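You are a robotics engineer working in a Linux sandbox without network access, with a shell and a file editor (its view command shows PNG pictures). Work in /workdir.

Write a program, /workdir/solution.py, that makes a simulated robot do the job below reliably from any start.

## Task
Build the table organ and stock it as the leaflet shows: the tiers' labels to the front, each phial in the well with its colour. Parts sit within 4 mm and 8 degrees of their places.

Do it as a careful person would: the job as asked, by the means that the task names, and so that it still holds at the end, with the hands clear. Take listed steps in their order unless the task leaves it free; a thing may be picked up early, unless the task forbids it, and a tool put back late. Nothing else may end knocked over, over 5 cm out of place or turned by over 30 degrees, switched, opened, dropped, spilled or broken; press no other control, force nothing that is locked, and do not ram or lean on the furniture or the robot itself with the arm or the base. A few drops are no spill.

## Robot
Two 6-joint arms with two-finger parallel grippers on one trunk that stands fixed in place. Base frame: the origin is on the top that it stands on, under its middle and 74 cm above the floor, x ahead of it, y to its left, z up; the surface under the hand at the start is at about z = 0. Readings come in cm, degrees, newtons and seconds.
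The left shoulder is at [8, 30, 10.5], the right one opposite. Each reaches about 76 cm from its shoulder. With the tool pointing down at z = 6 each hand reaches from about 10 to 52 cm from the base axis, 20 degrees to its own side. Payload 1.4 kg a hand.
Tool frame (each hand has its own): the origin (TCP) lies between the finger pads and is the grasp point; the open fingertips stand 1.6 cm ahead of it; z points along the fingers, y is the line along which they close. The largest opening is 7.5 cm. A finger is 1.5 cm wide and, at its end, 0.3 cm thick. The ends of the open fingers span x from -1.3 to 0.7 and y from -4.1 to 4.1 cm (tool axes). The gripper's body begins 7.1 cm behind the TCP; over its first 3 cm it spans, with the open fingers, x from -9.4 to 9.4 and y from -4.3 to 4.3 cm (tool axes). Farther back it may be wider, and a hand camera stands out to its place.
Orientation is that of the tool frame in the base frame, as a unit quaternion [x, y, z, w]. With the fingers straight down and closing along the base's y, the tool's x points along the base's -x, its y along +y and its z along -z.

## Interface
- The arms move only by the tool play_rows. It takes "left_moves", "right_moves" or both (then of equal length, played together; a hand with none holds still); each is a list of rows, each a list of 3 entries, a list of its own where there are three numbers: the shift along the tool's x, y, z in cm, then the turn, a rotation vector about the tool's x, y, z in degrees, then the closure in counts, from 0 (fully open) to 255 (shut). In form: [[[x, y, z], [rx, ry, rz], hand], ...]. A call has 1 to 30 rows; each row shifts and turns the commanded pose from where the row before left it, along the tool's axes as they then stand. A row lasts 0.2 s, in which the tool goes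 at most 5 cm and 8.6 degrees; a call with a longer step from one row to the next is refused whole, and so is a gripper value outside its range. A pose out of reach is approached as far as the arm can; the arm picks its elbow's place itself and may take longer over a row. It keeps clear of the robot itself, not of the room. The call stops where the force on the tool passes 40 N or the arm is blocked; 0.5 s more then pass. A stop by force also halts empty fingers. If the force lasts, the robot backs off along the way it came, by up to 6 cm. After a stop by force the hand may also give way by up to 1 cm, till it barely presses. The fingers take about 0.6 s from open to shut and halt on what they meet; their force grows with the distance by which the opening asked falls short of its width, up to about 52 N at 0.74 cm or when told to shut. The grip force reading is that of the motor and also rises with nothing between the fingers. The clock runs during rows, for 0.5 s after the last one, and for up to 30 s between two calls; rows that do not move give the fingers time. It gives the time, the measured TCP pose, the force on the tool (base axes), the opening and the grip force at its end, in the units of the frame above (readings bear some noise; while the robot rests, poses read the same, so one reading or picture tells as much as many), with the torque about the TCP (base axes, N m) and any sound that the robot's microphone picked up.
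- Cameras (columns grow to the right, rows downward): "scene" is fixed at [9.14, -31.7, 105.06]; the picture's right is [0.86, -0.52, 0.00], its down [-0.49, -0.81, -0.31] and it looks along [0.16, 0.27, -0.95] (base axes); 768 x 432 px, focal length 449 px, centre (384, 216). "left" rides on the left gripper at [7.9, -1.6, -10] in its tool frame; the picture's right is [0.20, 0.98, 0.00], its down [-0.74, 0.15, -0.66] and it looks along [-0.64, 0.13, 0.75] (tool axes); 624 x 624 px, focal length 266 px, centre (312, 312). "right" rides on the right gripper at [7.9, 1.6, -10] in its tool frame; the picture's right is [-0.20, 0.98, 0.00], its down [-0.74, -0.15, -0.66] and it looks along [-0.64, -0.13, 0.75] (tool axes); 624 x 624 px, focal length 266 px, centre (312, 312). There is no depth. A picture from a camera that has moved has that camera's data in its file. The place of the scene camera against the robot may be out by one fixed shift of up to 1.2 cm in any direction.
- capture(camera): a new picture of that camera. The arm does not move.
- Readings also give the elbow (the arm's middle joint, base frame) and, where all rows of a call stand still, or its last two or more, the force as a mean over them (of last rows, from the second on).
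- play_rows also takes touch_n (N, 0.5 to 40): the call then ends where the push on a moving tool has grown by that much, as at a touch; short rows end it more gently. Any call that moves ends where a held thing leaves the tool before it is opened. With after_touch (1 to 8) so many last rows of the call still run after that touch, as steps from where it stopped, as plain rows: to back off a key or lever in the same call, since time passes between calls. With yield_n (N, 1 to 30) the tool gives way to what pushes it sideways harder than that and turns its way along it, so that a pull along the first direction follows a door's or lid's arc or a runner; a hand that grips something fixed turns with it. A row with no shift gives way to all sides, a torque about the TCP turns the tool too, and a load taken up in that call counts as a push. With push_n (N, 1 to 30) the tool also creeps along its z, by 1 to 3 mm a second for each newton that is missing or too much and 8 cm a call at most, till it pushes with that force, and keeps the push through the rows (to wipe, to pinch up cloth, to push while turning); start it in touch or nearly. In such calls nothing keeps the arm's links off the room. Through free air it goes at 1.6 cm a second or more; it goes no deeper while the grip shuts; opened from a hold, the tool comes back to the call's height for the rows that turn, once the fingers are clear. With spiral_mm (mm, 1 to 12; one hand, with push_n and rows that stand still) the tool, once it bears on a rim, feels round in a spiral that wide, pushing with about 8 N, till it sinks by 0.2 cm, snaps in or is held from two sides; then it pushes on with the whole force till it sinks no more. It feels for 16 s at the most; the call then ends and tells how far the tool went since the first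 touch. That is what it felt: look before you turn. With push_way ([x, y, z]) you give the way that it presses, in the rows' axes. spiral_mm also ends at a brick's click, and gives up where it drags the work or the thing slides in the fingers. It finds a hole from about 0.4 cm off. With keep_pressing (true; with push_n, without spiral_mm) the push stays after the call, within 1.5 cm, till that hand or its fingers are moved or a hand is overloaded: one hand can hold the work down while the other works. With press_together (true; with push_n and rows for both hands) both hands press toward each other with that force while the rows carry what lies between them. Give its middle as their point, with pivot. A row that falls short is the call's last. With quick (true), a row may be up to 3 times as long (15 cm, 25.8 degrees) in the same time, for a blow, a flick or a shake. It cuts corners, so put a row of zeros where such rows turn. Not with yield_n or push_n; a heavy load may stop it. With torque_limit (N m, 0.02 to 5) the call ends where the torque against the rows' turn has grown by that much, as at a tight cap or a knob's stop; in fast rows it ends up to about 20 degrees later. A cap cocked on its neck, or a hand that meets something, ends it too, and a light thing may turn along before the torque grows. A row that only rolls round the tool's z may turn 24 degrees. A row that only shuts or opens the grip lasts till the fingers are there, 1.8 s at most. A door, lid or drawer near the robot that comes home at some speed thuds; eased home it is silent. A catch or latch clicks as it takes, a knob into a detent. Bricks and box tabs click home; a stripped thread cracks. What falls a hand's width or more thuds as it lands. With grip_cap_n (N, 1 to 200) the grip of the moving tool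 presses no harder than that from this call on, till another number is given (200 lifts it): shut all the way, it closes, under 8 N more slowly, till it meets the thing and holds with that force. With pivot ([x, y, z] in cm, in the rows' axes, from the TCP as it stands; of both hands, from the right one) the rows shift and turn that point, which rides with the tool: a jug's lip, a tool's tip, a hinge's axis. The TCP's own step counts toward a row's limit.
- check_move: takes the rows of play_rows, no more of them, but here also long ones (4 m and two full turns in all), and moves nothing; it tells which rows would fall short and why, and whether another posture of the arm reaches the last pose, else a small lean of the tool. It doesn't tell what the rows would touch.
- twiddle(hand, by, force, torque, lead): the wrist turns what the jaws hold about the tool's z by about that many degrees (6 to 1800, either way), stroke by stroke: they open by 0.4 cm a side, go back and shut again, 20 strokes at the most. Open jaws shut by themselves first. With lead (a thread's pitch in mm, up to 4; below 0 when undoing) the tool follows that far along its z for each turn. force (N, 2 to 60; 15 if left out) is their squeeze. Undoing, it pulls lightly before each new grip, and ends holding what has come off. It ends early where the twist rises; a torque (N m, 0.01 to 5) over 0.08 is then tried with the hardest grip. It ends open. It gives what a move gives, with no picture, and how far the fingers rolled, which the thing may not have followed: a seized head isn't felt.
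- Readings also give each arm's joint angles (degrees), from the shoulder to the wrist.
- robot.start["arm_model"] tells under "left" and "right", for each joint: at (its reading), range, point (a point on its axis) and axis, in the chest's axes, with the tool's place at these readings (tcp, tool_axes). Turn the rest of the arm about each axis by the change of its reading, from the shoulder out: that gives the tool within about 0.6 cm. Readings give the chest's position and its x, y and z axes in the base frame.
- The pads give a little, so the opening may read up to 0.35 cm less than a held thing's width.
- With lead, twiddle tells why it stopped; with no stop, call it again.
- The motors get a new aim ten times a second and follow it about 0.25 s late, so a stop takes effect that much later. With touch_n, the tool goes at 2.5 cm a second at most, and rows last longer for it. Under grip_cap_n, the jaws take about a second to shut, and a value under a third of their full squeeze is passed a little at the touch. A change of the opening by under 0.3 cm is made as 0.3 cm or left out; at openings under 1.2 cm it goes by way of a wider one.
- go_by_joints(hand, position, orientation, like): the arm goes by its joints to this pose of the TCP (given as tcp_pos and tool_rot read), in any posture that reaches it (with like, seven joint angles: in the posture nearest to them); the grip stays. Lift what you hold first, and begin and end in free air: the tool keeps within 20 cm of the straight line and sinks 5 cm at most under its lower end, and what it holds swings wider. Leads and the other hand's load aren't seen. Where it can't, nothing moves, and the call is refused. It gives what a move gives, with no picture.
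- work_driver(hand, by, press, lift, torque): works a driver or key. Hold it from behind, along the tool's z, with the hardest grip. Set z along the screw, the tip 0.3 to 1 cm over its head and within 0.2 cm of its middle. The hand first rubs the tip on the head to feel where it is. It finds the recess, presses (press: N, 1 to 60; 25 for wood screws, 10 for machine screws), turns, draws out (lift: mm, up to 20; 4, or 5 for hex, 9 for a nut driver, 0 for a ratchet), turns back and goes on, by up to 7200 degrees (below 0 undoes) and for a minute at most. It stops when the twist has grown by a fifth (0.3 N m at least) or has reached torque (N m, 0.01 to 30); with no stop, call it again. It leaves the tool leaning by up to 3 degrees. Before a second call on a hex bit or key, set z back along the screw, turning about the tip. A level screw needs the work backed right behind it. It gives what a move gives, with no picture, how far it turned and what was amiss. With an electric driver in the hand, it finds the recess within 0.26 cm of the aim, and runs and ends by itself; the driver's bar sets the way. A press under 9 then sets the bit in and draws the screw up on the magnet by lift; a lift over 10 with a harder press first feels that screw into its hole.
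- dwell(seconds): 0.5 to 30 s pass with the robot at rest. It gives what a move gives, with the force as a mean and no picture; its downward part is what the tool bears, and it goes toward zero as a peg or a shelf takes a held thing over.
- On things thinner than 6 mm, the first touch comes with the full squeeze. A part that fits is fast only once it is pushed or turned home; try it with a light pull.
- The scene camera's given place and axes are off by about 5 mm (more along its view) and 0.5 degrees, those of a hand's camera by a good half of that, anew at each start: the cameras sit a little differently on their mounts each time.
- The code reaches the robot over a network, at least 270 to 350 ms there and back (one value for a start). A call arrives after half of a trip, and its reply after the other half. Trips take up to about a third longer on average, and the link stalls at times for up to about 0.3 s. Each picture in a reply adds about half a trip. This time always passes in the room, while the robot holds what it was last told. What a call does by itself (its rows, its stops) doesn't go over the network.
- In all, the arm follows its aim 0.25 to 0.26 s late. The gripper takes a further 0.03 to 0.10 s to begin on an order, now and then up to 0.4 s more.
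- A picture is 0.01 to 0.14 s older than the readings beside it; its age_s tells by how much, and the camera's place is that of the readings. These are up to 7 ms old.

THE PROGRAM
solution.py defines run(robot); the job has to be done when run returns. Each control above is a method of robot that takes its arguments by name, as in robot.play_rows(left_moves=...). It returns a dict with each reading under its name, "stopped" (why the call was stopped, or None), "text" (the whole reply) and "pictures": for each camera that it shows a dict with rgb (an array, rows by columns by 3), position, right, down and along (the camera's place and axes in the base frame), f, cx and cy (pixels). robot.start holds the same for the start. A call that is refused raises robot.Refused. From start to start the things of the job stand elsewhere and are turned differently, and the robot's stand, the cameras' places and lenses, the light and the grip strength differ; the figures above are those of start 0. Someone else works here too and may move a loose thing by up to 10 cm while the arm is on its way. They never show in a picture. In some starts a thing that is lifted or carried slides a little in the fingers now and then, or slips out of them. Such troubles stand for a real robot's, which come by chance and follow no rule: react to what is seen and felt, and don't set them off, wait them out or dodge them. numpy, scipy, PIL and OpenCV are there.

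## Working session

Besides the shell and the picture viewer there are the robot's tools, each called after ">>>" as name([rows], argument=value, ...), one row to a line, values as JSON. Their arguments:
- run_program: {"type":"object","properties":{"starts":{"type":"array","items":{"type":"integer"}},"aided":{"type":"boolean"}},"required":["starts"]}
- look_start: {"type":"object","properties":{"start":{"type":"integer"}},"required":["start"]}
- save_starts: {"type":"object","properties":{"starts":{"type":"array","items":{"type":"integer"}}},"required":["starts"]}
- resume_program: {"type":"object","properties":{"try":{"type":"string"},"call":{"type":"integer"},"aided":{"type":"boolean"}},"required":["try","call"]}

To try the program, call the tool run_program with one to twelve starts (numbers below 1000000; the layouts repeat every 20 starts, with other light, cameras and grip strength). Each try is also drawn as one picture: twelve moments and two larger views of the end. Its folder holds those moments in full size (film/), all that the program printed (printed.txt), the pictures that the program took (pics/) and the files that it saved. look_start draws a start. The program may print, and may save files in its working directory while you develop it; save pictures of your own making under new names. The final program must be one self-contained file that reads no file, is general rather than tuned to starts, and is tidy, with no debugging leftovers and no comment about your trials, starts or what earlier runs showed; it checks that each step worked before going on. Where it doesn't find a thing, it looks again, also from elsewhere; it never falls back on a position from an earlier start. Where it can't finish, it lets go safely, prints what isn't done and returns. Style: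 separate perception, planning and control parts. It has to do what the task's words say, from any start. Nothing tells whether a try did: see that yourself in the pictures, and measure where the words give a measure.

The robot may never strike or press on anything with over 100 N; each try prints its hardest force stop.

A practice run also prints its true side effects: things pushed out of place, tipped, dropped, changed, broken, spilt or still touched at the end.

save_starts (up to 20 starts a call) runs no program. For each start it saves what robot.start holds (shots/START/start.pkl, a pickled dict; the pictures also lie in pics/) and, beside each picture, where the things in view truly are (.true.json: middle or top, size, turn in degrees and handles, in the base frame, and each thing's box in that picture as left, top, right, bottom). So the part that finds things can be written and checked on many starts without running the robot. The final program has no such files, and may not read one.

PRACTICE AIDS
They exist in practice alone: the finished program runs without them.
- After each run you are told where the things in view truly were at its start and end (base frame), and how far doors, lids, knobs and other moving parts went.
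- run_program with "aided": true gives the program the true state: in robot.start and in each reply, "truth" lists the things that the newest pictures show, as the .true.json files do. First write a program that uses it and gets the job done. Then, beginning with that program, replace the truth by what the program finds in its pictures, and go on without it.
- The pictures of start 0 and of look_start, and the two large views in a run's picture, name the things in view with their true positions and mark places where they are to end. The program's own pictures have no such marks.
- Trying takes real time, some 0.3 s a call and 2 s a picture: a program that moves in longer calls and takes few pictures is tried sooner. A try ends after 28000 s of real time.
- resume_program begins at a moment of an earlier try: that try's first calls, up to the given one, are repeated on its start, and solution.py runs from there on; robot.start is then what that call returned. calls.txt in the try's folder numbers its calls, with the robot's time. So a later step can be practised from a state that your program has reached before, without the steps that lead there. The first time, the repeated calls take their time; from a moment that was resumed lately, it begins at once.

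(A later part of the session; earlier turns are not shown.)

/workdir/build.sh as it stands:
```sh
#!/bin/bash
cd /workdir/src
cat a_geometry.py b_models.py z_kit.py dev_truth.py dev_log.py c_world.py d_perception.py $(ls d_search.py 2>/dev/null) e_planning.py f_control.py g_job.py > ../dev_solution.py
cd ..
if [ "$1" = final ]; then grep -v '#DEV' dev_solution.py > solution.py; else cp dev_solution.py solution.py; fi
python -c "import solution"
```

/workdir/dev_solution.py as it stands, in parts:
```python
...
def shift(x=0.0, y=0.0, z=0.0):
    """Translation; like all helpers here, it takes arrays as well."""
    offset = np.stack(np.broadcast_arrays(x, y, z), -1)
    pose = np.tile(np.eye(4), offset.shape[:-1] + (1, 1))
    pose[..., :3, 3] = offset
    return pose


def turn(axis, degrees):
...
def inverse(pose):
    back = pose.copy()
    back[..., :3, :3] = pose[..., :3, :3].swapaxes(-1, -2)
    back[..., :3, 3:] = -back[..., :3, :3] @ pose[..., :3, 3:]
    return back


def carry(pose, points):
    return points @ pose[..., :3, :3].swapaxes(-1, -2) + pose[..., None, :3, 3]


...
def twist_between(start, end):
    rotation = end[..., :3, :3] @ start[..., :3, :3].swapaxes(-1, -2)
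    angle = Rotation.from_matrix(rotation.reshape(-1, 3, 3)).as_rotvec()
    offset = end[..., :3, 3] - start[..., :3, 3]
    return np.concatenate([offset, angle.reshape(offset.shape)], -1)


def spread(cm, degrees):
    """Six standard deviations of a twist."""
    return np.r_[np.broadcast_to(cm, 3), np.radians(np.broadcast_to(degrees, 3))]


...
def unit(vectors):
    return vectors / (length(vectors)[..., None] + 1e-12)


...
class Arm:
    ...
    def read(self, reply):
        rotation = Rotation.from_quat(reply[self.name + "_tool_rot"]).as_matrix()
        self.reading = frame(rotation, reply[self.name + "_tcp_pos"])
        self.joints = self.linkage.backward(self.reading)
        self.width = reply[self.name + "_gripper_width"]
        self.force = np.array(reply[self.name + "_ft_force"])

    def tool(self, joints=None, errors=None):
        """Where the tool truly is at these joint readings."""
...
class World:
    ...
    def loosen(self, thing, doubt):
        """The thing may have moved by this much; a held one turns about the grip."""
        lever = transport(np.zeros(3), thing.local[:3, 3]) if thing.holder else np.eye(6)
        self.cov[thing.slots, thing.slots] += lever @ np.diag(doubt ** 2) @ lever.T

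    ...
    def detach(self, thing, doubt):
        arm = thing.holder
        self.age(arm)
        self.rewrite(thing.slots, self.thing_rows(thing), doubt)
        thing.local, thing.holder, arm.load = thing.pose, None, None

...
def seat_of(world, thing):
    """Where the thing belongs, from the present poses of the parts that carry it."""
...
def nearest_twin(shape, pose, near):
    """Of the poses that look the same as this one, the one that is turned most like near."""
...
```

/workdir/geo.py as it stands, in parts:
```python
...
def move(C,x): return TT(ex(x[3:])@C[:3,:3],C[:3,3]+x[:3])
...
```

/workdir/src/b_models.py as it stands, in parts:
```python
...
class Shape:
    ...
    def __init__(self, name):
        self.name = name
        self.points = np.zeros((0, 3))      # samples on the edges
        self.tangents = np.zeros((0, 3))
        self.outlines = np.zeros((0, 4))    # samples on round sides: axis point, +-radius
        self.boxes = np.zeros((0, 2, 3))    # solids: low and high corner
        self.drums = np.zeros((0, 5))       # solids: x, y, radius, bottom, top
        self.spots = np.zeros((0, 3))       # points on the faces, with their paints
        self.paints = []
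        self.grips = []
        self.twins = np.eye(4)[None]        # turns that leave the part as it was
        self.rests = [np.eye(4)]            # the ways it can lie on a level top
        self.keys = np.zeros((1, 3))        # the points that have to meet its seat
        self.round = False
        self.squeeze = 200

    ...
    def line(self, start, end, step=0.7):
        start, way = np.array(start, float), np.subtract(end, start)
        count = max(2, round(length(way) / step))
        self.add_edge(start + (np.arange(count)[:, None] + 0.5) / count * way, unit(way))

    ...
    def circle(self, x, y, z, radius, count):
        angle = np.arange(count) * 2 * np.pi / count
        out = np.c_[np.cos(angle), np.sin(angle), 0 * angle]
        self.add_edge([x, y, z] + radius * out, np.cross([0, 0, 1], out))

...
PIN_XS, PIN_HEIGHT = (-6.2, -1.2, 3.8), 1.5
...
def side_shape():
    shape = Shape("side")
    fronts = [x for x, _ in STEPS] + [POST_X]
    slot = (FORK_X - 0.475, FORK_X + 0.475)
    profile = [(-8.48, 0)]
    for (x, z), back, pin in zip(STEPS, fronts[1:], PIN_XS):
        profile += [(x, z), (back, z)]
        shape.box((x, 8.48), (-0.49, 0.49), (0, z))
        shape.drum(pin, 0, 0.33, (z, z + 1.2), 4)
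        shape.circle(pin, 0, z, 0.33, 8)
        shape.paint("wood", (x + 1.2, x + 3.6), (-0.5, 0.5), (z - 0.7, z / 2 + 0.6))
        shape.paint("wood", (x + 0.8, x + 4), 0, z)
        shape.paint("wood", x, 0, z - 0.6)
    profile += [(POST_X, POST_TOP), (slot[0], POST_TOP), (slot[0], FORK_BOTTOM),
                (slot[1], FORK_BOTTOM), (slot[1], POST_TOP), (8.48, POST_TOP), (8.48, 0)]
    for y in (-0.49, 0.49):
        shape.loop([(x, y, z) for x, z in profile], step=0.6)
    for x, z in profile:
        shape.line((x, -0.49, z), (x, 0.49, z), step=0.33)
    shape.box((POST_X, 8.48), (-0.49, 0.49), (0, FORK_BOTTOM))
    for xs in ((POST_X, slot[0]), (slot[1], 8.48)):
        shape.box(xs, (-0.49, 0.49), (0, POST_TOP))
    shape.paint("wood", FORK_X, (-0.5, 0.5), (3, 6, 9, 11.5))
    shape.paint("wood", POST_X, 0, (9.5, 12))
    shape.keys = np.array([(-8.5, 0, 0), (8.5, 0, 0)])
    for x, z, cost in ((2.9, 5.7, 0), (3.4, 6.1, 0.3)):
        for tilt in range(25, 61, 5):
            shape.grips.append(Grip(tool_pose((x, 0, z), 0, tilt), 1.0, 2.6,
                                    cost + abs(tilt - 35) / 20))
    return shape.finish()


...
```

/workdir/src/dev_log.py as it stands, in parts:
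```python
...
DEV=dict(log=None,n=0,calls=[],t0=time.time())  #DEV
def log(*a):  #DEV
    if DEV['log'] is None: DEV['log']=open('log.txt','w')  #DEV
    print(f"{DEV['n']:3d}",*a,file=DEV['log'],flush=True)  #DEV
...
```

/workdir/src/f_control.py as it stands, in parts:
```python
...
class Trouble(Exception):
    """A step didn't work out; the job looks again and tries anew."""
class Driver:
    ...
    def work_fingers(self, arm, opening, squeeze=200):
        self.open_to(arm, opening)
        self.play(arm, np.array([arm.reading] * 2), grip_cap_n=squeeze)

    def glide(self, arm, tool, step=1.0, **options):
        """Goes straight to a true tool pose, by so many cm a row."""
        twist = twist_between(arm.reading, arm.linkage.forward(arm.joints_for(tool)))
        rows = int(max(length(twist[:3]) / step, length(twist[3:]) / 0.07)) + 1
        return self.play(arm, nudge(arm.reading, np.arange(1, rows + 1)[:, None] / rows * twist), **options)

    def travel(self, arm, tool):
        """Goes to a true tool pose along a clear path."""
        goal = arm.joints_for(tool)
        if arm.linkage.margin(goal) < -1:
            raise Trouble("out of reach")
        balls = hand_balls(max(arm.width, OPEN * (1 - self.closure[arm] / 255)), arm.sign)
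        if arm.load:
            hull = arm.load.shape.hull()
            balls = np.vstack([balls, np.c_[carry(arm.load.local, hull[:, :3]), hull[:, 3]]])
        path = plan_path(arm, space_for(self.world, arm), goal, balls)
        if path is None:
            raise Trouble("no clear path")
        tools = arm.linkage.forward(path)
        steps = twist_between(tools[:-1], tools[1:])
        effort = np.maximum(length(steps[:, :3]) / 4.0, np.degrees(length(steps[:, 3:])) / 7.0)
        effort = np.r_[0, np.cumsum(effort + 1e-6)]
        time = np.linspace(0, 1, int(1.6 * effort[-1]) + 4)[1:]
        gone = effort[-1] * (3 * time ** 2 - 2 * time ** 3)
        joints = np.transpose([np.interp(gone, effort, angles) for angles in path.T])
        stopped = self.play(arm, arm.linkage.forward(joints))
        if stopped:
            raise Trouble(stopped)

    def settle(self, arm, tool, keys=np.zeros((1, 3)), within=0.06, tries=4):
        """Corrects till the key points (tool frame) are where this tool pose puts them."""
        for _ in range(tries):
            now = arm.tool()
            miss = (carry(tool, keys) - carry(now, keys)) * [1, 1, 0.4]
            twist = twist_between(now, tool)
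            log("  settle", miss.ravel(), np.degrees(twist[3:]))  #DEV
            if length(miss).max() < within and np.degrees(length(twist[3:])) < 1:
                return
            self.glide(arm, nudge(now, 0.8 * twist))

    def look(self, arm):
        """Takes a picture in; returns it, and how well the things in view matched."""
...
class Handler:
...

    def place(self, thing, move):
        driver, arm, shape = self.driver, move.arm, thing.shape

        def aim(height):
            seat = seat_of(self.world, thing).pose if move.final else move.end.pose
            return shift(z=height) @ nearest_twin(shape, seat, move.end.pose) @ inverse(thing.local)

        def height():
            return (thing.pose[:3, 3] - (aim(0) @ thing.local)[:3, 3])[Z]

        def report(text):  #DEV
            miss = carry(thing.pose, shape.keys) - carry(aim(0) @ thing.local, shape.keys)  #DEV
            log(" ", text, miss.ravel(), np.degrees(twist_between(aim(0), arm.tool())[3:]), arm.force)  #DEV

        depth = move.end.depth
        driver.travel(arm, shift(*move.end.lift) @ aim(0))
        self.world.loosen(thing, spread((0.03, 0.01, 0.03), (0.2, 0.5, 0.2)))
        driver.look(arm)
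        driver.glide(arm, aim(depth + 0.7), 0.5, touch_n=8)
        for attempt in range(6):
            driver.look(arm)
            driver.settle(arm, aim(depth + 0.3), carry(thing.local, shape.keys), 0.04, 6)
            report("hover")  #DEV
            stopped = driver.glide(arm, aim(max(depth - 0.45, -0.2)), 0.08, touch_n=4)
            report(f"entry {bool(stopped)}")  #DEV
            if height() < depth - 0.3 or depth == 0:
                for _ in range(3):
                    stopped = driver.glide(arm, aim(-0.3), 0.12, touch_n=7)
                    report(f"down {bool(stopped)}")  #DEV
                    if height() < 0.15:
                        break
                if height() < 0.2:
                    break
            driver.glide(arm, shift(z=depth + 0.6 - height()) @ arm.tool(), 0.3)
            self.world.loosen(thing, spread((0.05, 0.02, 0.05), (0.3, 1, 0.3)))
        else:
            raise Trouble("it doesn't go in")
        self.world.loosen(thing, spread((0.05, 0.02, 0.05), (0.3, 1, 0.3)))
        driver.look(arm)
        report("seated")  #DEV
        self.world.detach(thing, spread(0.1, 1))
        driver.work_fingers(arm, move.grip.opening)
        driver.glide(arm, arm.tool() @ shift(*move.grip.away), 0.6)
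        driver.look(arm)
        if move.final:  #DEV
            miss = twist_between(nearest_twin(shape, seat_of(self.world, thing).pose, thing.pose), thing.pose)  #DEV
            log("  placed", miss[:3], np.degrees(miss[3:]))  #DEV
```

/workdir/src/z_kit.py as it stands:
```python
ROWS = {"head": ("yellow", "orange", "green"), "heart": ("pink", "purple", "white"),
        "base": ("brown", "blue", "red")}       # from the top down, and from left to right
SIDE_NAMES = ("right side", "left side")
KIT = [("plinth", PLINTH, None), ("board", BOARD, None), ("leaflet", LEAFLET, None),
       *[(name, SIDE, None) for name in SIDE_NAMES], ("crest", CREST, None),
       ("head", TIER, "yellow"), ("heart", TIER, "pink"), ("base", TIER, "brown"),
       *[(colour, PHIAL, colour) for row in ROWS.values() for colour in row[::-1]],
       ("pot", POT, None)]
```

```bash
cd /workdir; cat src/dev_log.py src/dev_truth.py ov.py an.py tt.py tp.py; cat runs/007_start0/log.txt | head -150; ls runs/007_start0 runs/007_start0/*/ | head -80
```

```text
import pickle, time  #DEV
np.set_printoptions(suppress=True,precision=2,linewidth=250)  #DEV
DEV=dict(log=None,n=0,calls=[],t0=time.time())  #DEV
def log(*a):  #DEV
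    if DEV['log'] is None: DEV['log']=open('log.txt','w')  #DEV
    print(f"{DEV['n']:3d}",*a,file=DEV['log'],flush=True)  #DEV
def record(reply,arm,poses,options):  #DEV
    DEV['n']+=1;DEV['truth']=reply.get('truth')  #DEV
    with open('calls.pkl','ab') as f: pickle.dump(dict(n=DEV['n'],arm=arm.name,poses=poses,options=options,reply={k:v for k,v in reply.items() if k!='pictures'}),f)  #DEV
    if reply['stopped']: log('  STOP',reply['stopped'][:110])  #DEV
def record_look(driver,picture,quality,before):  #DEV
    DEV['n']+=1;DEV['cap']=DEV.get('cap',0)+1;w=driver.world;e=twist_between(before,picture.camera)  #DEV
    log('  look',picture.arm.name[0],e[:3],np.degrees(e[3:]),' '.join(f"{t.name[:4]}:{v*100:.0f}/{picture.counts[t]}" for t,v in quality.items() if v<.55 or t.holder))  #DEV
    with open('looks.pkl','ab') as f: pickle.dump(dict(n=DEV['n'],cap=DEV['cap'],arm=picture.arm.name,camera=picture.camera,width=picture.arm.width,joints=picture.arm.joints,errors=picture.arm.errors.copy(),poses={t.name:t.pose for t in w.known()},held=[t.name for t in w.known() if t.holder],quality={t.name:(v,picture.counts[t]) for t,v in quality.items()}),f)  #DEV
def dev_start(robot,world):  #DEV
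    DEV['truth0']=truth_poses(robot.start.get('truth',[]))  #DEV
def dev_seed(robot,world,arm):  #DEV
    DEV['n']+=1;DEV['cap']=DEV.get('cap',0)+1;tp=truth_poses(robot.capture(camera=arm.name)['truth']);tp.update(DEV['truth0'])  #DEV
    if 'plinth' not in tp: tp['plinth']=shift(-1,-14.5,0)@tp['right side']  #DEV
    tp['board']=tp['plinth']  #DEV
    for n,T in tp.items():  #DEV
        if world[n].local is None: world.put(world[n],T,spread((.15,.15,.02),(.15,.15,1)))  #DEV
def truth_poses(truth):  #DEV
    o={}  #DEV
    sides=sorted([t for t in truth if 'side' in t['name']],key=lambda t:t['centre'][1])  #DEV
    for t in truth:  #DEV
        k=[k for k in('plinth','side','crest','tier','phial','pot') if k in t['name']]  #DEV
        if not k: continue  #DEV
        k=k[0];n=t['name'].split()[0] if k in('tier','phial') else k  #DEV
        if k=='side': n='right side' if t is sides[0] else 'left side'  #DEV
        if t['tilt']>80 and k in('pot','phial'): o[n]=shift(*t['centre'][:2],t['foot_top_z'][0])@turn(Z,t['yaw']+90)@(POT if k=='pot' else PHIAL).rests[1]  #DEV
        else: o[n]=shift(*t['centre'][:2],t['foot_top_z'][0])@turn(Z,t['yaw']+90)  #DEV
    return o  #DEV
# ov.py run scale cols n[:x0,y0,x1,y1]...  overlay of the estimate (rotated pictures)
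from an import *
import glob,json
exec(open('dev_solution.py').read())
log=lambda *a:0
def view_of(run,L,n):
    fs=sorted([f for f in glob.glob(run+'/pics/*.png') if '/000_' not in f],key=lambda f:int(f.split('/')[-1].split('_')[0]))
    k=L[n]['cap']-1 if 'cap' in L[n] else sorted(L).index(n)+7
    return dict(rgb=cv2.imread(fs[k])[:,:,::-1],f=266.4,cx=312,cy=312)
ST=pickle.load(open('shots/0/start.pkl','rb'))
def scene(run,L,n):
    l=L[n];w=World(ST,KIT);a=w.arms[l['arm']=='right'];a.joints=a.seen_at=l['joints'];a.errors=l['errors'].copy();a.width=l['width']
    if 'mount' in l: a.mount=l['mount']
    p=Picture(view_of(run,L,n),a);p.camera=l['camera']
    for k,T in l['poses'].items(): w[k].local=T
    return w,a,p
def overlay(w,p,sc,crop=None,dots=True):
    im=cv2.resize(p.rgb.astype(np.uint8)[:,:,::-1],None,fx=sc,fy=sc,interpolation=cv2.INTER_CUBIC)
    for t in w.known() if dots else []:
        P,D=w.samples(p,t)
        for u in p.project(carry(t.pose,P)): cv2.circle(im,tuple(np.round(((u+.5)*sc-.5)*8).astype(int)),int(6+3*sc),(255,255,0),-1,cv2.LINE_AA,3)
    im=im[::-1,::-1]
    if crop: x0,y0,x1,y1=(int(c*sc) for c in crop);im=im[y0:y1,x0:x1]
    return im.copy()
def montage(ims,cols,out='v/a.png'):
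    h=max(i.shape[0] for i in ims);w=max(i.shape[1] for i in ims);ims=[cv2.copyMakeBorder(i,0,h-i.shape[0],0,w-i.shape[1],0) for i in ims]
    while len(ims)%cols: ims.append(np.zeros_like(ims[0]))
    cv2.imwrite(out,np.vstack([np.hstack(ims[k:k+cols]) for k in range(0,len(ims),cols)]))
if __name__=='__main__':
    run=glob.glob(f'runs/{sys.argv[1]}*')[0];L=loadall(run+'/looks.pkl');sc=float(sys.argv[2]);ims=[]
    for s in sys.argv[4:]:
        dots=not s.startswith('r');s=s.lstrip('r');n=int(s.split(':')[0]);crop=list(map(int,s.split(':')[1].split(','))) if ':' in s else (0,190,624,624)
        w,a,p=scene(run,L,n);im=overlay(w,p,sc,crop,dots);cv2.putText(im,str(n),(3,18),0,.7,(0,255,255),2);ims.append(im)
    montage(ims,int(sys.argv[3]))
import pickle,numpy as np,sys
np.set_printoptions(suppress=True,precision=2,linewidth=250)
def loadall(p):
    f=open(p,'rb');C={}
    while 1:
        try: c=pickle.load(f);C[c['n']]=c
        except EOFError: return C
import pickle,sys,time
log=print
exec(''.join(open(f'src/{f}.py').read() for f in('a_geometry','b_models','c_world','d_perception','z_kit','dev_truth')))
np.set_printoptions(suppress=True,precision=2,linewidth=250)
run=sys.argv[1];st=pickle.load(open(f"shots/{int(run.split('start')[-1])%20}/start.pkl",'rb'));w=World(st,KIT);cams=pickle.load(open(f'{run}/cams.pkl','rb'))
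tp={}
for i in range(8): tp.update(truth_poses(pickle.load(open(f'{run}/snap_{i:02d}.pkl','rb'))['truth']))
tp.update(truth_poses(pickle.load(open(f'{run}/snap_00.pkl','rb'))['truth']))
tp['board']=tp['plinth']
for n,T in tp.items(): w.put(w[n],T,spread((.1,.1,.02),(.15,.15,1)))
for a in w.arms: w.sight_fingers(Picture(st['pictures'][a.name],a))
for i in range(26):
    d=pickle.load(open(f'{run}/snap_{i:02d}.pkl','rb'));a=w.arms[d['h']=='right'];a.read(d['r']);t0=time.time();p=Picture(d['pic'],a);C0=p.camera;q=w.observe(p)
    e=twist_between(C0,p.camera);f=twist_between(cams[i],p.camera)
    print(i,a.name[0],f'{time.time()-t0:.2f}s innov',e[:3],np.degrees(e[3:]),'vs',f[:3],' '.join(f'{t.name[:3]}{v:.2f}'.replace('0.','.') for t,v in q.items()))
for n,T in tp.items():
    e=twist_between(T,w[n].pose);print(n,e[:3],np.degrees(e[3:]),end=' | ')
for a in w.arms: print(a.errors[JOINTS],a.errors[SAG],a.errors[MOUNT][:3],a.errors[BASE][:3])
import pickle,json,sys,time
exec(''.join(open(f'src/{f}.py').read() for f in('a_geometry','b_models','c_world','e_planning')))
np.set_printoptions(suppress=True,precision=1,linewidth=200)
class W:
    def known(s): return list(s.t.values())
    def __getitem__(s,k): return s.t[k]
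def load(s):
    T={}
    for c in ['scene','left','right']:
        for t in json.load(open(f'shots/{s}/pics/000_{c}.true.json'))['things']: T[(t['name'],tuple(t['centre']))]=t
    st=pickle.load(open(f'shots/{s}/start.pkl','rb'));w=W();w.arms=[Arm('left',st,0),Arm('right',st,30)];w.t={}
    for t in sorted(T.values(),key=lambda t:t['centre'][1]):
        k=[k for k in('plinth','side','crest','tier','phial','pot') if k in t['name']][0];sh=dict(plinth=PLINTH,side=SIDE,crest=CREST,tier=TIER,phial=PHIAL,pot=POT)[k]
        n=t['name'].split()[0] if k in('tier','phial') else k
        if k=='side': n='side2' if 'side1' in w.t else 'side1'
        th=Thing(n,sh,None,0);w.t[n]=th
        if t['tilt']: th.local=shift(*t['centre'][:2])@turn(Z,t['yaw']+90)@sh.rests[1]
        else: th.local=shift(*t['centre'][:2],t['foot_top_z'][0])@turn(Z,t['yaw']+90)
    P=shift(*(w['side1'].pose[:3,3]-[1,14.5,0]))
    for n,sh,T in(('plinth',PLINTH,P),('board',BOARD,P),('leaflet',LEAFLET,shift(P[0,3]+18.5,P[1,3]-1)@LEAFLET.rests[0])):
        w.t[n]=Thing(n,sh,None,0);w.t[n].local=T
    for a in w.arms: a.joints=a.joints_for(tool_pose((24,-32*a.sign,23),0,20))
    return w,P
for s in map(int,sys.argv[1:]):
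    w,P=load(s);S=P@shift(CHANNEL_X,0,PLINTH_TOP);t0=time.time()
    seq=[('side1',S@shift(y=-8.8),(0,0,3)),('side2',S@shift(y=8.8),(0,0,3)),('crest',S@shift(FORK_X,0,FORK_BOTTOM),(0,0,3.3))]
    Ts=[S@shift(PIN_XS[i],0,STEPS[i][1]) for i in(2,1,0)]
    seq+=[(n,T,(-1.5,0,3)) for n,T in zip(('head','heart','base'),Ts)]
    for T,row in zip(Ts,(('yellow','orange','green'),('pink','purple','white'),('brown','blue','red'))):
        seq+=[(n,T@shift(0,y,.5),(0,0,2.8)) for n,y in list(zip(row,WELL_YS))[::-1]]
    seq+=[('pot',P@shift(RING_X,0,PLINTH_TOP),(0,0,2.5))];out=[]
    for n,T,l in seq:
        if n not in w.t: out.append(n+'?');continue
        th=w[n];goal=Stand(T,l)
        for k in range(4):
            h=plan_move(w,th,Stand(th.pose,(0,0,3)),goal,w.arms)
            if not h and 'DBG' in globals(): DBG(w,th,goal)
            if not h: out.append(n+' NONE');th.local=T;break
            a=h.start.pose@h.grip.pose;b=h.end.pose@h.grip.pose;hd=lambda T:np.degrees(np.arctan2(T[0,1],T[1,1]))*-1
            out.append(f"{n}:{h.arm.name[0]}{np.degrees(np.arccos(-b[2,2])):.0f} {hd(a):.0f}>{hd(b):.0f} c{h.cost:.1f}"+('' if h.final else f' VIA{h.end.pose[:3,3]}'));th.local=h.end.pose
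            if h.final: break
    print(s,f'{time.time()-t0:.0f}s',' | '.join(o for o in out if o[:3] in('cre','pot','hea') or 'NONE' in o))
  0 fingers left 0.73 [-0.09 -0.02 -0.3 ]
  1 fingers right 0.7 [ 0.18 -0.04 -0.47]
  5   look r [-0.01  0.14  0.26] [ 0.62  0.6  -1.44] 
  8   look r [ 0.07 -0.09  0.04] [ 0.32  0.19 -0.09] 
 11   look r [ 0.04 -0.06 -0.02] [-0.12  0.18 -0.08] 
 14   look r [ 0.04  0.04 -0.02] [ 0.06 -0.25  0.13] 
 17   look l [0.01 0.58 0.07] [ 0.83  0.46 -2.74] 
 20   look l [ 0.15  0.07 -0.03] [ 0.15 -0.03  0.14] 
 23   look l [-0.03 -0.03 -0.02] [ 0.04 -0.05 -0.23] 
 23 MOVE right side right 2.3 1.0 True tilt 45
 25   look r [ 0.03 -0.1  -0.05] [-0.1   0.11 -0.06] 
 27   look r [-0.13  0.1  -0.02] [ 0.12 -0.11  0.19] yell:34/16 whit:43/28
 27   settle [ 0.3  -0.12 -0.12] [-0.23  0.19  0.21]
 28   settle [ 0.01  0.   -0.01] [ 0.29  0.09 -0.2 ]
 29   settle [-0.01  0.06  0.  ] [ 0.02 -0.15  0.05]
 30   look r [-0.01  0.02 -0.01] [-0.    0.    0.02] 
 30   before grip [-0.01  0.03  0.02]
 31   width 0.94 1.0
 34   look r [ 0.01 -0.04 -0.05] [-0.11  0.03 -0.08] righ:66/72
 34   in hand [ 0.04 -0.04 -0.06] [-0.07 -0.24 -0.03] 0.94
 36   look r [-0.    0.03 -0.  ] [ 0.06 -0.03  0.12] righ:65/72
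 38   look r [-0.   -0.05  0.01] [-0.07 -0.01 -0.12] righ:67/73
 38   settle [-0.08 -0.03 -0.2  -0.08 -0.01 -0.24] [-0.28  0.31  0.05]
 39   settle [ 0.04 -0.02 -0.05  0.04  0.01 -0.05] [0.08 0.05 0.08]
 40   settle [-0.05  0.07 -0.01 -0.05  0.1  -0.02] [0.08 0.06 0.08]
 41   settle [-0.02  0.02  0.01 -0.02  0.01 -0.  ] [ 0.12  0.05 -0.03]
 41   hover [ 0.02 -0.02  1.49  0.02 -0.01  1.5 ] [-0.12 -0.05  0.03] [-0.8  0.2 -0.8]
 42   entry False [ 0.07 -0.01  0.85  0.07 -0.03  0.76] [ 0.03  0.31 -0.05] [-0.3  0.   1. ]
 43   STOP stopped in row 10 (right hand): the force on the tool changed by as much as was asked; the commanded pose now 
 43   down True [0.05 0.02 0.01 0.05 0.05 0.02] [ 0.09 -0.05  0.11] [-3.8 -1.2  3.2]
 44   look r [0.03 0.   0.02] [ 0.06 -0.08  0.03] righ:60/50
 44   seated [0.11 0.   0.02 0.11 0.06 0.08] [ 0.08 -0.2   0.21] [-3.8 -1.2  3.2]
 47   look r [-0.   -0.03 -0.01] [-0.08  0.03 -0.06] 
 47   placed [0.07 0.   0.03] [-0.33 -0.14  0.13]
 47 MOVE left side left 1.1 1.0 True tilt 35
 50   look l [ 0.03  0.04 -0.07] [ 0.01 -0.06  0.14] 
 52   look l [-0.06 -0.08  0.01] [-0.   -0.01 -0.15] 
 52   settle [ 0.16  0.25 -0.14] [ 0.01  0.01 -0.06]
 53   settle [ 0.08  0.1  -0.01] [-0.13  0.01  0.02]
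 54   settle [-0.04  0.01 -0.  ] [ 0.49  0.03 -0.03]
 55   settle [ 0.05  0.05 -0.  ] [-0.23 -0.1   0.1 ]
 56   look l [-0.03  0.04  0.  ] [ 0.03  0.06 -0.08] 
 56   before grip [ 0.08  0.02 -0.  ]
 57   width 0.94 1.0
 60   look l [-0.01 -0.   -0.05] [-0.    0.06 -0.  ] left:70/77
 60   in hand [-0.12  0.02  0.02] [ 0.05 -0.45  0.04] 0.94
 62   look l [0.07 0.04 0.03] [ 0.07 -0.05  0.17] left:72/77
 64   look l [ 0.02 -0.   -0.01] [ 0.   -0.    0.04] left:73/77
 64   settle [ 0.05  0.04 -0.2   0.05  0.02 -0.2 ] [ 0.01  0.01 -0.07]
 65   settle [ 0.   -0.   -0.04  0.   -0.02 -0.05] [ 0.02  0.02 -0.07]
 66   settle [ 0.02  0.02 -0.02  0.02 -0.   -0.02] [ 0.02  0.02 -0.07]
 66   hover [-0.02 -0.02  1.55 -0.02  0.    1.55] [-0.02 -0.02  0.07] [ 0.3 -0.6 -0.4]
 67   STOP stopped in row 11 (left hand): the force on the tool changed by as much as was asked; the commanded pose now l
 67   entry True [0.07 0.02 1.06 0.07 0.08 1.03] [0.05 0.1  0.22] [ 0.5 -2.2  1.6]
 69   look l [-0.02 -0.03  0.02] [-0.05 -0.05 -0.03] left:72/77
 69   settle [-0.13  0.14 -0.08 -0.13  0.13 -0.06] [ 0.11 -0.14 -0.02]
 70   settle [ 0.07  0.06 -0.01  0.07  0.03  0.03] [-0.11 -0.29 -0.09]
 71   settle [-0.02 -0.03 -0.01 -0.02 -0.05  0.02] [-0.1  -0.29 -0.09]
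 72   settle [-0.04 -0.01 -0.   -0.04 -0.   -0.03] [0.21 0.23 0.02]
 73   settle [ 0.01  0.01 -0.01  0.01  0.02 -0.03] [0.21 0.23 0.02]
 73   hover [-0.01 -0.01  1.52 -0.01 -0.02  1.59] [-0.21 -0.23 -0.02] [ 0.4 -1.7 -0.7]
 74   STOP stopped in row 8 (left hand): the force on the tool changed by as much as was asked; the commanded pose now li
 74   entry True [-0.05  0.04  1.11 -0.05  0.01  1.1 ] [ 0.18  0.04 -0.13] [ 1.9 -1.   2.4]
 76   look l [-0.    0.   -0.02] [ 0.02  0.04 -0.01] left:72/77
 76   settle [ 0.06 -0.04 -0.05  0.06  0.   -0.05] [-0.25 -0.02  0.14]
 77   settle [ 0.04  0.02 -0.05  0.04  0.01 -0.05] [-0.08 -0.02 -0.05]
 78   settle [-0.09 -0.1  -0.03 -0.09 -0.12 -0.03] [-0.18 -0.02 -0.08]
 79   settle [ 0.07 -0.05  0.01  0.07 -0.04  0.02] [-0.22 -0.02  0.03]
 80   settle [-0.02 -0.01  0.07 -0.02 -0.02  0.06] [ 0.39  0.11 -0.02]
 81   settle [-0.06  0.1  -0.04 -0.06  0.13 -0.06] [-0.01  0.13  0.1 ]
 82   hover [-0.04 -0.    1.48 -0.04  0.01  1.48] [0.08 0.02 0.05] [ 1.4 -1.6 -1. ]
 83   STOP stopped in row 10 (left hand): the force on the tool changed by as much as was asked; the commanded pose now l
 83   entry True [-0.02  0.06  1.01 -0.02  0.08  1.04] [ 0.08 -0.09  0.05] [-1.5  1.6 -1.5]
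 85   look l [-0.01 -0.01 -0.01] [ 0.    0.03 -0.01] left:72/77
 85   settle [ 0.07 -0.02 -0.04  0.07  0.02 -0.02] [ 0.23 -0.18  0.14]
 86   settle [-0.09 -0.02 -0.07 -0.09  0.03 -0.07] [ 0.23 -0.04  0.14]
 87   settle [ 0.05  0.01 -0.03  0.05  0.08 -0.01] [ 0.19 -0.18  0.25]
 88   settle [ 0.05  0.01  0.01  0.05 -0.01 -0.01] [-0.08  0.17 -0.07]
 89   settle [-0.02  0.03 -0.   -0.02  0.01 -0.02] [-0.08  0.17 -0.07]
 89   hover [ 0.02 -0.03  1.51  0.02 -0.01  1.56] [ 0.08 -0.17  0.07] [ 0.2  0.1 -0.5]
 90   STOP stopped in row 9 (left hand): the force on the tool changed by as much as was asked; the commanded pose now li
 90   entry True [0.02 0.03 1.03 0.02 0.07 1.01] [0.18 0.05 0.11] [-1.8  2.2 -1.6]
 92   look l [ 0.   -0.02  0.01] [-0.04 -0.03  0.  ] left:71/77
 92   settle [-0.03  0.05 -0.14 -0.03  0.02 -0.11] [-0.23 -0.26 -0.11]
 93   settle [ 0.08 -0.06 -0.02  0.08 -0.09  0.01] [-0.23 -0.26 -0.11]
 94   settle [ 0.   -0.    0.03  0.   -0.01  0.04] [ 0.34 -0.02 -0.04]
 94   hover [-0.    0.    1.42 -0.    0.01  1.41] [-0.34  0.02  0.04] [ 0.5 -0.9 -0.1]
 95   entry False [0.04 0.05 1.08 0.04 0.09 1.07] [-0.02  0.03  0.14] [-0.3  0.9 -1.1]
 97   look l [-0.   -0.01  0.  ] [-0.03  0.    0.01] left:70/77
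 97   settle [-0.04  0.04 -0.04 -0.04  0.04 -0.04] [ 0.   -0.04 -0.02]
 98   settle [ 0.02 -0.03 -0.02  0.02 -0.04 -0.02] [ 0.01 -0.04 -0.02]
 99   settle [ 0.07 -0.04 -0.02  0.07 -0.06 -0.  ] [-0.1  -0.15 -0.06]
100   settle [ 0.04 -0.04 -0.02  0.04 -0.06  0.  ] [-0.1  -0.15 -0.06]
101   settle [-0.08  0.    0.05 -0.08  0.09  0.01] [0.14 0.33 0.27]
102   settle [-0.07 -0.    0.04 -0.07  0.11 -0.  ] [0.11 0.33 0.38]
103   hover [ 0.02 -0.04  1.59  0.02 -0.03  1.58] [-0.    0.04  0.02] [-1.5  1.3 -0.8]
104   STOP stopped in row 9 (left hand): the force on the tool changed by as much as was asked; the commanded pose now li
104   entry True [-0.11 -0.01  1.08 -0.11 -0.03  1.01] [ 0.02  0.26 -0.08] [-1.   2.1 -0.8]
runs/007_start0:
calls.pkl
calls.txt
film
film.png
log.txt
looks.pkl
pics
printed.txt
solution.py

runs/007_start0/film/:
00_0s.png
01_13s.png
02_25s.png
03_42s.png
04_53s.png
05_65s.png
06_77s.png
07_88s.png
08_98s.png
09_117s.png
10_134s.png
11_144s.png

runs/007_start0/pics/:
000_left.json
000_left.png
000_right.json
000_right.png
000_scene.json
000_scene.png
005_right.json
005_right.png
006_right.json
006_right.png
008_right.json
008_right.png
009_right.json
009_right.png
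012_right.json
012_right.png
013_right.json
013_right.png
015_right.json
015_right.png
017_right.json
017_right.png
019_left.json
019_left.png
020_left.json
020_left.png
023_left.json
023_left.png
024_left.json
024_left.png
026_left.json
026_left.png
028_left.json
028_left.png
031_right.json
031_right.png
033_right.json
033_right.png
037_right.json
037_right.png
042_right.json
042_right.png
044_right.json
044_right.png
047_right.json
047_right.png
054_right.json
054_right.png
058_right.json
058_right.png
062_left.json
062_left.png
065_left.json
065_left.png
```

View /workdir/start0/pics/000_scene.png

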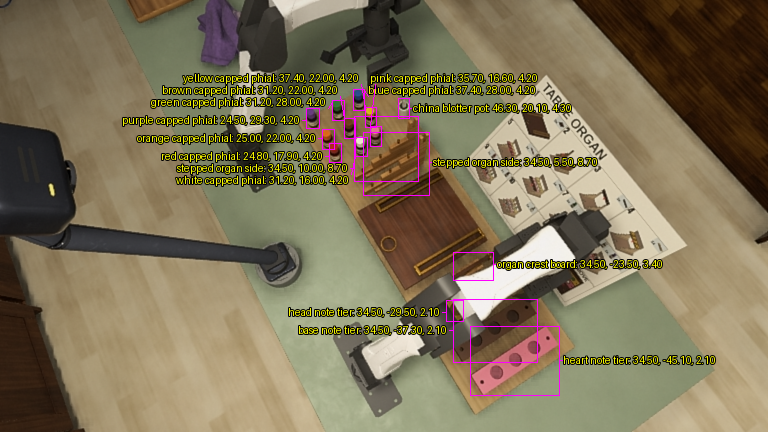

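```bash
cd /workdir; python ov.py 007 2 2 r56 r64 60 64 
```

```text
(no output)
```

View /workdir/v/a.png

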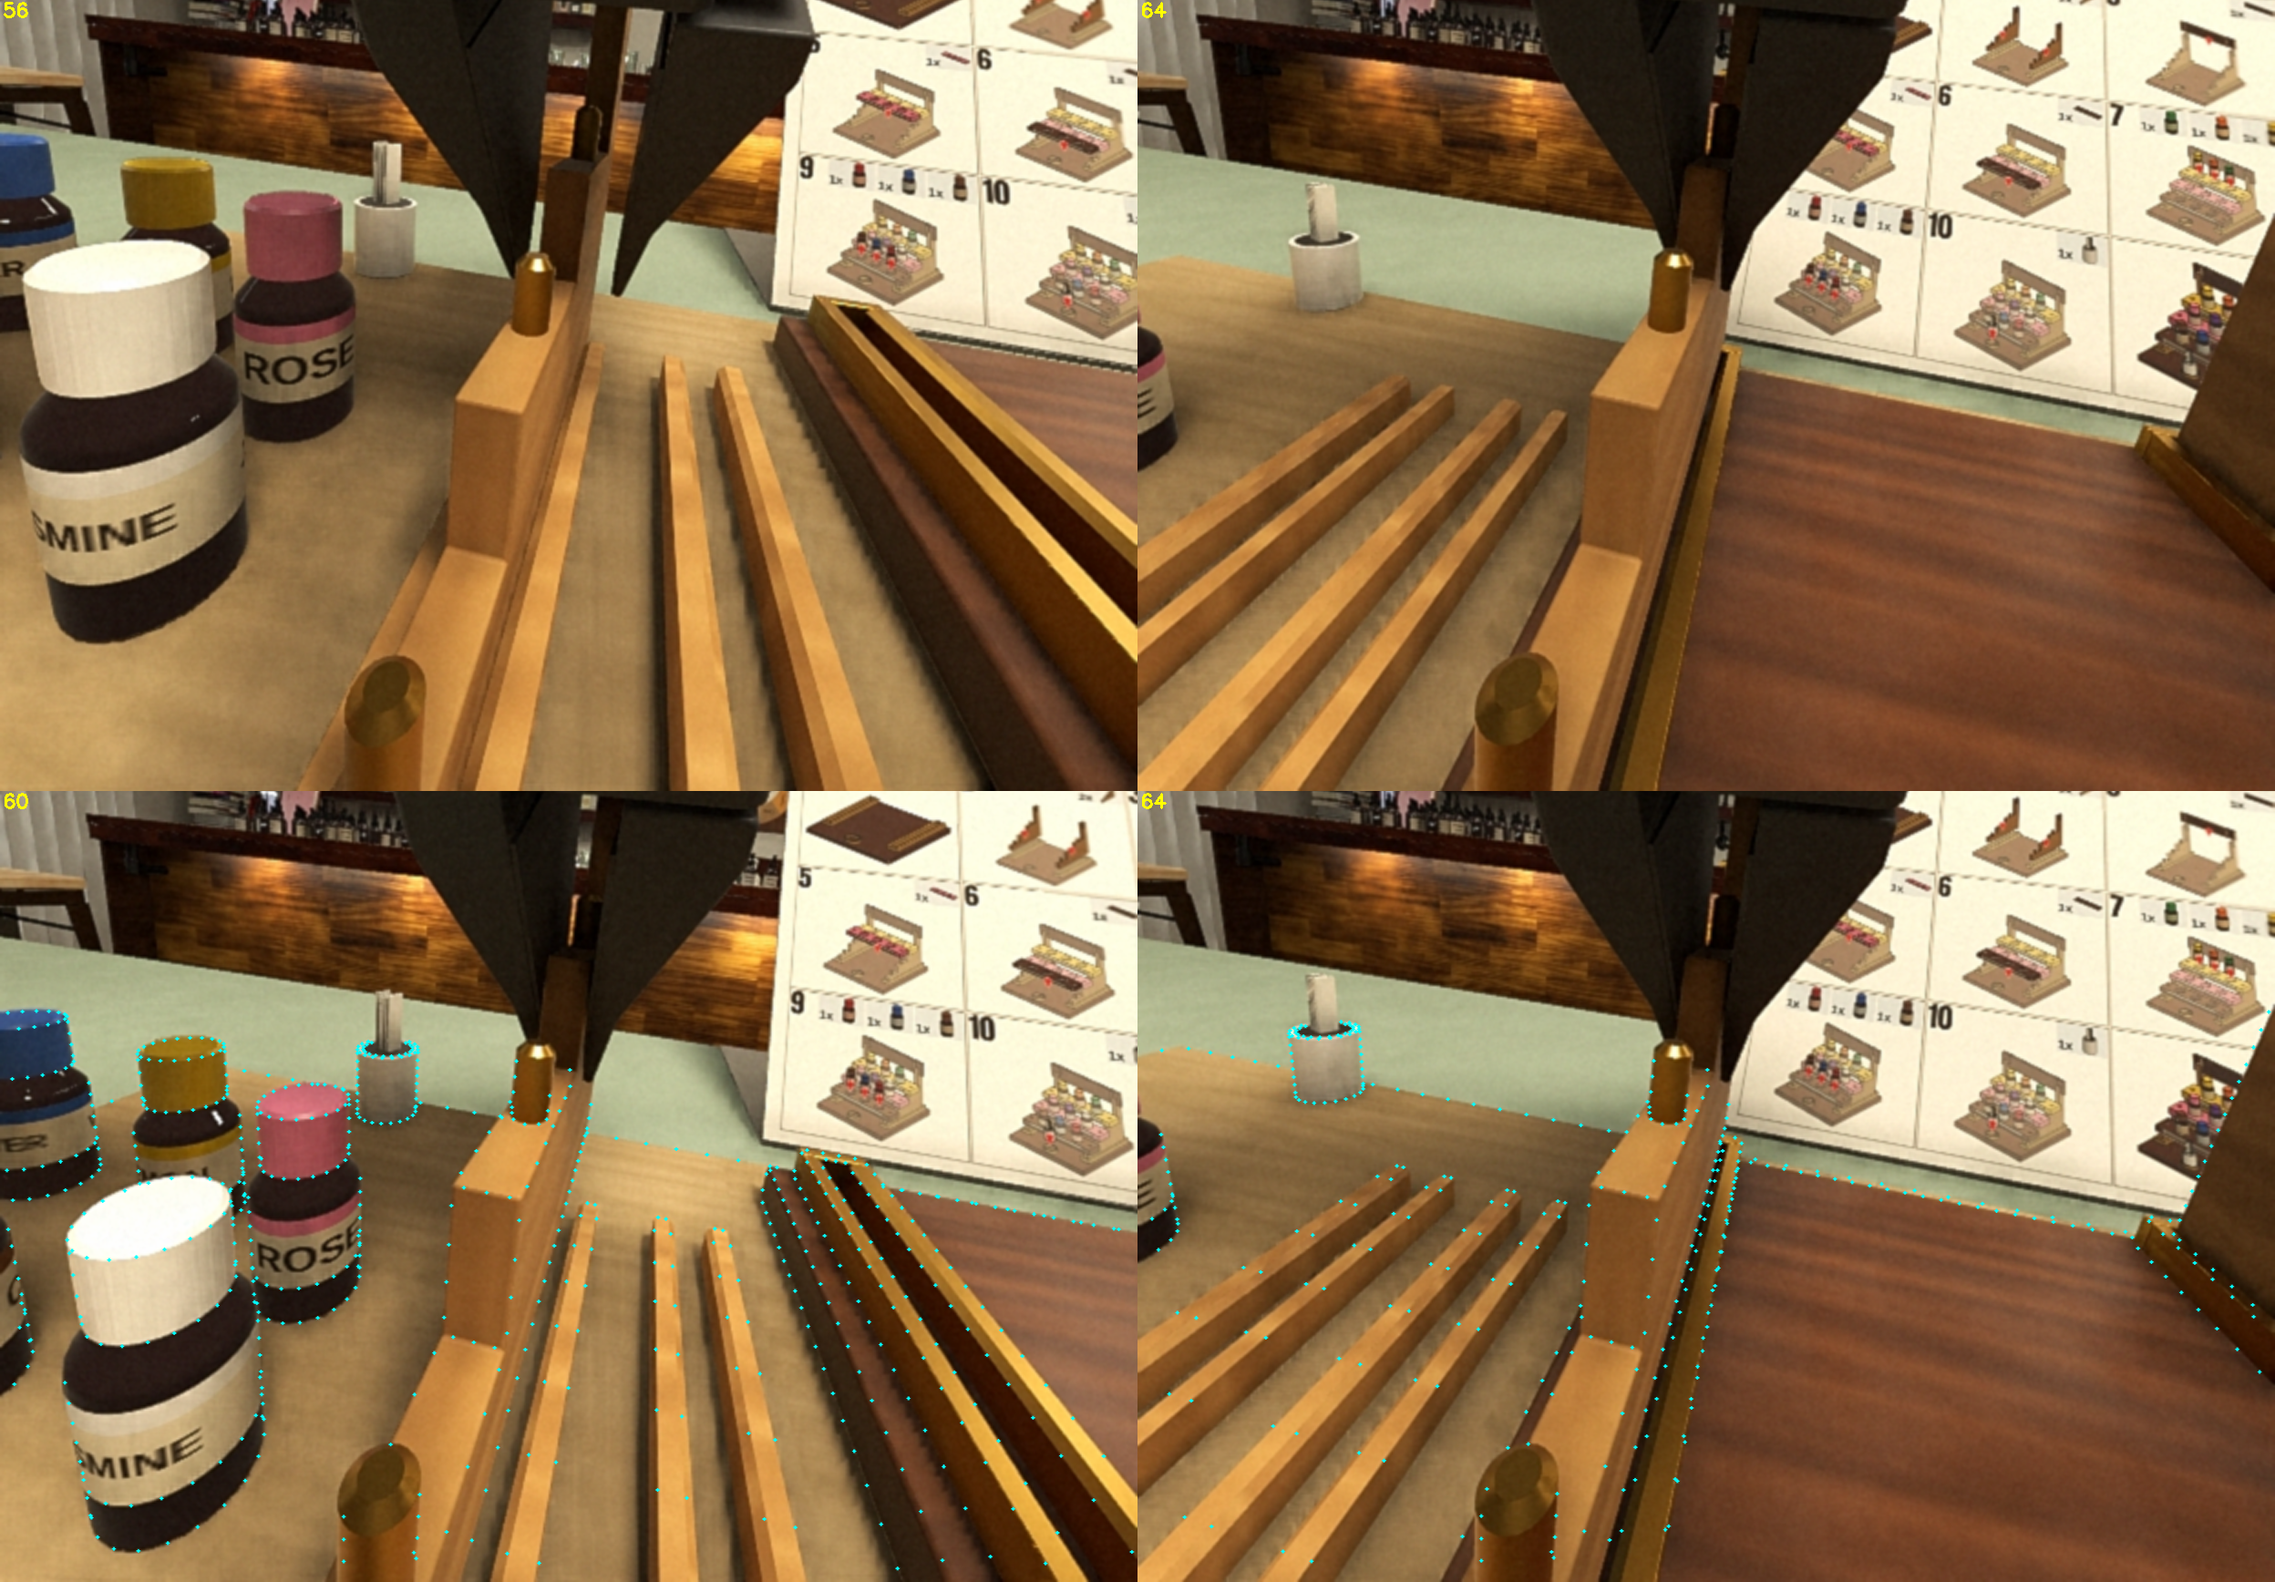

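```bash
cd /workdir; python - <<'E'
import re
s=open('src/b_models.py').read()
s=s.replace("""        self.round = False
""","""        self.way_in = shift(z=np.array([0.3, -0.45]))   # poses over the rim of its seat
        self.round = False
""")
s=s.replace("""        shape.circle(pin, 0, z, 0.33, 8)
""","""        for height, radius in ((0, 0.33), (1.3, 0.33), (PIN_HEIGHT, 0.19)):
            shape.circle(pin, 0, z + height, radius, 12)
""")
s=s.replace("""        shape.line((x, -0.49, z), (x, 0.49, z), step=0.33)
""","""        shape.line((x, -0.4, z), (x, 0.4, z), step=0.14)
""")
s=s.replace("""    shape.keys = np.array([(-8.5, 0, 0), (8.5, 0, 0)])
""","""    shape.keys = np.array([(-8.5, 0, 0), (8.5, 0, 0)])
    # The channel's ends have no lead-in: the heel goes in first and slides back to the wall.
    x, z, pitch = np.transpose([(-0.35, 0.3, 3), (-0.35, -0.5, 3), (0.2, -0.5, 3), (0.15, -0.5, 0)])
    shape.way_in = shift(8.5 + x, 0, z) @ turn(Y, pitch) @ shift(-8.5)
""")
open('src/b_models.py','w').write(s)
s=open('src/f_control.py').read()
a=s.index("    def place(self, thing, move):")
s=s[:a]+'''    def place(self, thing, move):
        driver, arm, shape, depth = self.driver, move.arm, thing.shape, move.end.depth

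        def seat():
            pose = seat_of(self.world, thing).pose if move.final else move.end.pose
            return nearest_twin(shape, pose, move.end.pose)

        def aim(offset):
            return offset @ seat() @ inverse(thing.local)

        def heights():
            return (carry(thing.pose, shape.keys) - carry(seat(), shape.keys))[:, Z]

        def report(text):  #DEV
            miss = carry(thing.pose, shape.keys) - carry(seat(), shape.keys)  #DEV
            log(" ", text, miss.ravel(), np.degrees(twist_between(aim(np.eye(4)), arm.tool())[3:]), arm.force)  #DEV

        def over_rim(pose, aside):
            return shift(*aside, depth) @ seat() @ pose @ inverse(thing.local)

        driver.travel(arm, aim(shift(*move.end.lift)))
        self.world.loosen(thing, spread((0.03, 0.01, 0.03), (0.2, 0.5, 0.2)))
        driver.look(arm)
        driver.glide(arm, shift(z=0.4) @ over_rim(shape.way_in[0], (0, 0)), 0.5, touch_n=8)
        for aside in PECKS:
            driver.look(arm)
            driver.settle(arm, over_rim(shape.way_in[0], aside), carry(thing.local, shape.keys), 0.06, 5)
            report(f"hover {aside}")  #DEV
            for pose in shape.way_in[1:]:
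                stopped = driver.feel(arm, over_rim(pose, aside), 4)
                report(f"entry {bool(stopped)}")  #DEV
                if heights().min() > depth - 0.3:
                    break
            if heights().max() < depth - 0.3 or depth == 0:
                for _ in range(3):
                    stopped = driver.glide(arm, aim(shift(z=-0.3)), 0.12, touch_n=7)
                    report(f"down {bool(stopped)}")  #DEV
                    if heights().mean() < 0.15:
                        break
                if heights().mean() < 0.2:
                    break
            driver.glide(arm, shift(z=depth + 0.6 - heights().min()) @ arm.tool(), 0.3)
            self.world.loosen(thing, spread((0.05, 0.02, 0.05), (0.3, 1, 0.3)))
        else:
            raise Trouble("it doesn't go in")
        self.world.loosen(thing, spread((0.05, 0.02, 0.05), (0.3, 1, 0.3)))
        driver.look(arm)
        report("seated")  #DEV
        self.world.detach(thing, spread(0.1, 1))
        driver.work_fingers(arm, move.grip.opening)
        driver.glide(arm, arm.tool() @ shift(*move.grip.away), 0.6)
        driver.look(arm)
        if move.final:  #DEV
            miss = twist_between(nearest_twin(shape, seat_of(self.world, thing).pose, thing.pose), thing.pose)  #DEV
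            log("  placed", miss[:3], np.degrees(miss[3:]))  #DEV


PECKS = ((0, 0), (0, 0), (0.13, 0), (-0.13, 0), (0, 0.13), (0, -0.13), (0.25, 0), (-0.25, 0))


'''
s=s.replace('''    def travel(self, arm, tool):''','''    def feel(self, arm, tool, touch):
        """Creeps to a true tool pose, unless a touch stops it first."""
        for _ in range(3):
            before = twist_between(arm.tool(), tool)[:3]
            stopped = self.glide(arm, tool, 0.1, touch_n=touch)
            if stopped or twist_between(arm.tool(), tool)[:3] @ unit(before) < 0.1:
                return stopped

    def travel(self, arm, tool):''')
s=s.replace("""            log("  settle", miss.ravel(), np.degrees(twist[3:]))  #DEV
""","")
open('src/f_control.py','w').write(s)
s=open('src/dev_log.py').read()
s=s.replace("if reply['stopped']: log('  STOP',reply['stopped'][:110])","if reply['stopped'] and 'as much as was asked' not in reply['stopped']: log('  STOP',reply['stopped'][:200])")
open('src/dev_log.py','w').write(s)
E
./build.sh
```

```text
(no output)
```

>>> run_program(starts=[0], aided=true)

```text
start 0: the program crashed; ended at 135 s after 92 calls; force stops 0; side effects: pupil crest is still touched; picture: runs/008_start0/film.png
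truly, at the start (base frame, cm): stepped organ side middle [34.5, 5.5, 8.7], turned -90.0 degrees; stepped organ side middle [34.5, 10.0, 8.7], turned -90.0 degrees; organ crest board middle [34.5, -23.5, 3.4], turned 0.0 degrees; base note tier middle [34.5, -37.3, 2.1], turned -180.0 degrees; brown capped phial middle [31.2, 22.0, 4.2], turned -90.0 degrees; blue capped phial middle [37.4, 28.0, 4.2], turned -90.0 degrees; red capped phial middle [24.8, 17.9, 4.2], turned -90.0 degrees; heart note tier middle [34.5, -45.1, 2.1], turned -180.0 degrees; pink capped phial middle [35.7, 16.6, 4.2], turned -45.0 degrees; purple capped phial middle [24.5, 29.3, 4.2], turned 31.0 degrees; white capped phial middle [31.2, 16.0, 4.2], turned -90.0 degrees; head note tier middle [34.5, -29.5, 2.1], turned -180.0 degrees; yellow capped phial middle [37.4, 22.0, 4.2], turned -90.0 degrees; orange capped phial middle [25.0, 22.0, 4.2], turned -90.0 degrees; green capped phial middle [31.2, 28.0, 4.2], turned -90.0 degrees; china blotter pot middle [46.3, 20.1, 4.3], turned 162.0 degrees
truly, at the end (base frame, cm): stepped organ side middle [35.5, -17.8, 10.3], turned -90.0 degrees; stepped organ side middle [35.5, -0.2, 10.3], turned -90.0 degrees; organ crest board middle [34.4, -23.5, 6.3], turned 0.0 degrees; base note tier middle [34.5, -37.3, 2.1], turned 180.0 degrees; brown capped phial middle [31.2, 22.0, 4.2], turned -90.0 degrees; blue capped phial middle [37.4, 28.0, 4.2], turned -90.0 degrees; red capped phial middle [24.8, 17.9, 4.2], turned -90.0 degrees; heart note tier middle [34.5, -45.1, 2.1], turned 180.0 degrees; pink capped phial middle [35.7, 16.6, 4.2], turned -45.0 degrees; purple capped phial middle [24.5, 29.3, 4.2], turned 31.0 degrees; white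 capped phial middle [31.2, 16.0, 4.2], turned -90.0 degrees; head note tier middle [34.5, -29.5, 2.1], turned 180.0 degrees; yellow capped phial middle [37.4, 22.0, 4.2], turned -90.0 degrees; orange capped phial middle [25.0, 22.0, 4.2], turned -90.0 degrees; green capped phial middle [31.2, 28.0, 4.2], turned -90.0 degrees; china blotter pot middle [46.3, 20.1, 4.3], turned 162.0 degrees
Traceback (most recent call last):
  File "solution.py", line 1381, in run
    handler.place(thing, move)
    ~~~~~~~~~~~~~^^^^^^^^^^^^^
  File "solution.py", line 1311, in place
    driver.travel(arm, aim(shift(*move.end.lift)))
    ~~~~~~~~~~~~~^^^^^^^^^^^^^^^^^^^^^^^^^^^^^^^^^
  File "solution.py", line 1224, in travel
    raise Trouble("out of reach")
<run_path>.Trouble: out of reach
```

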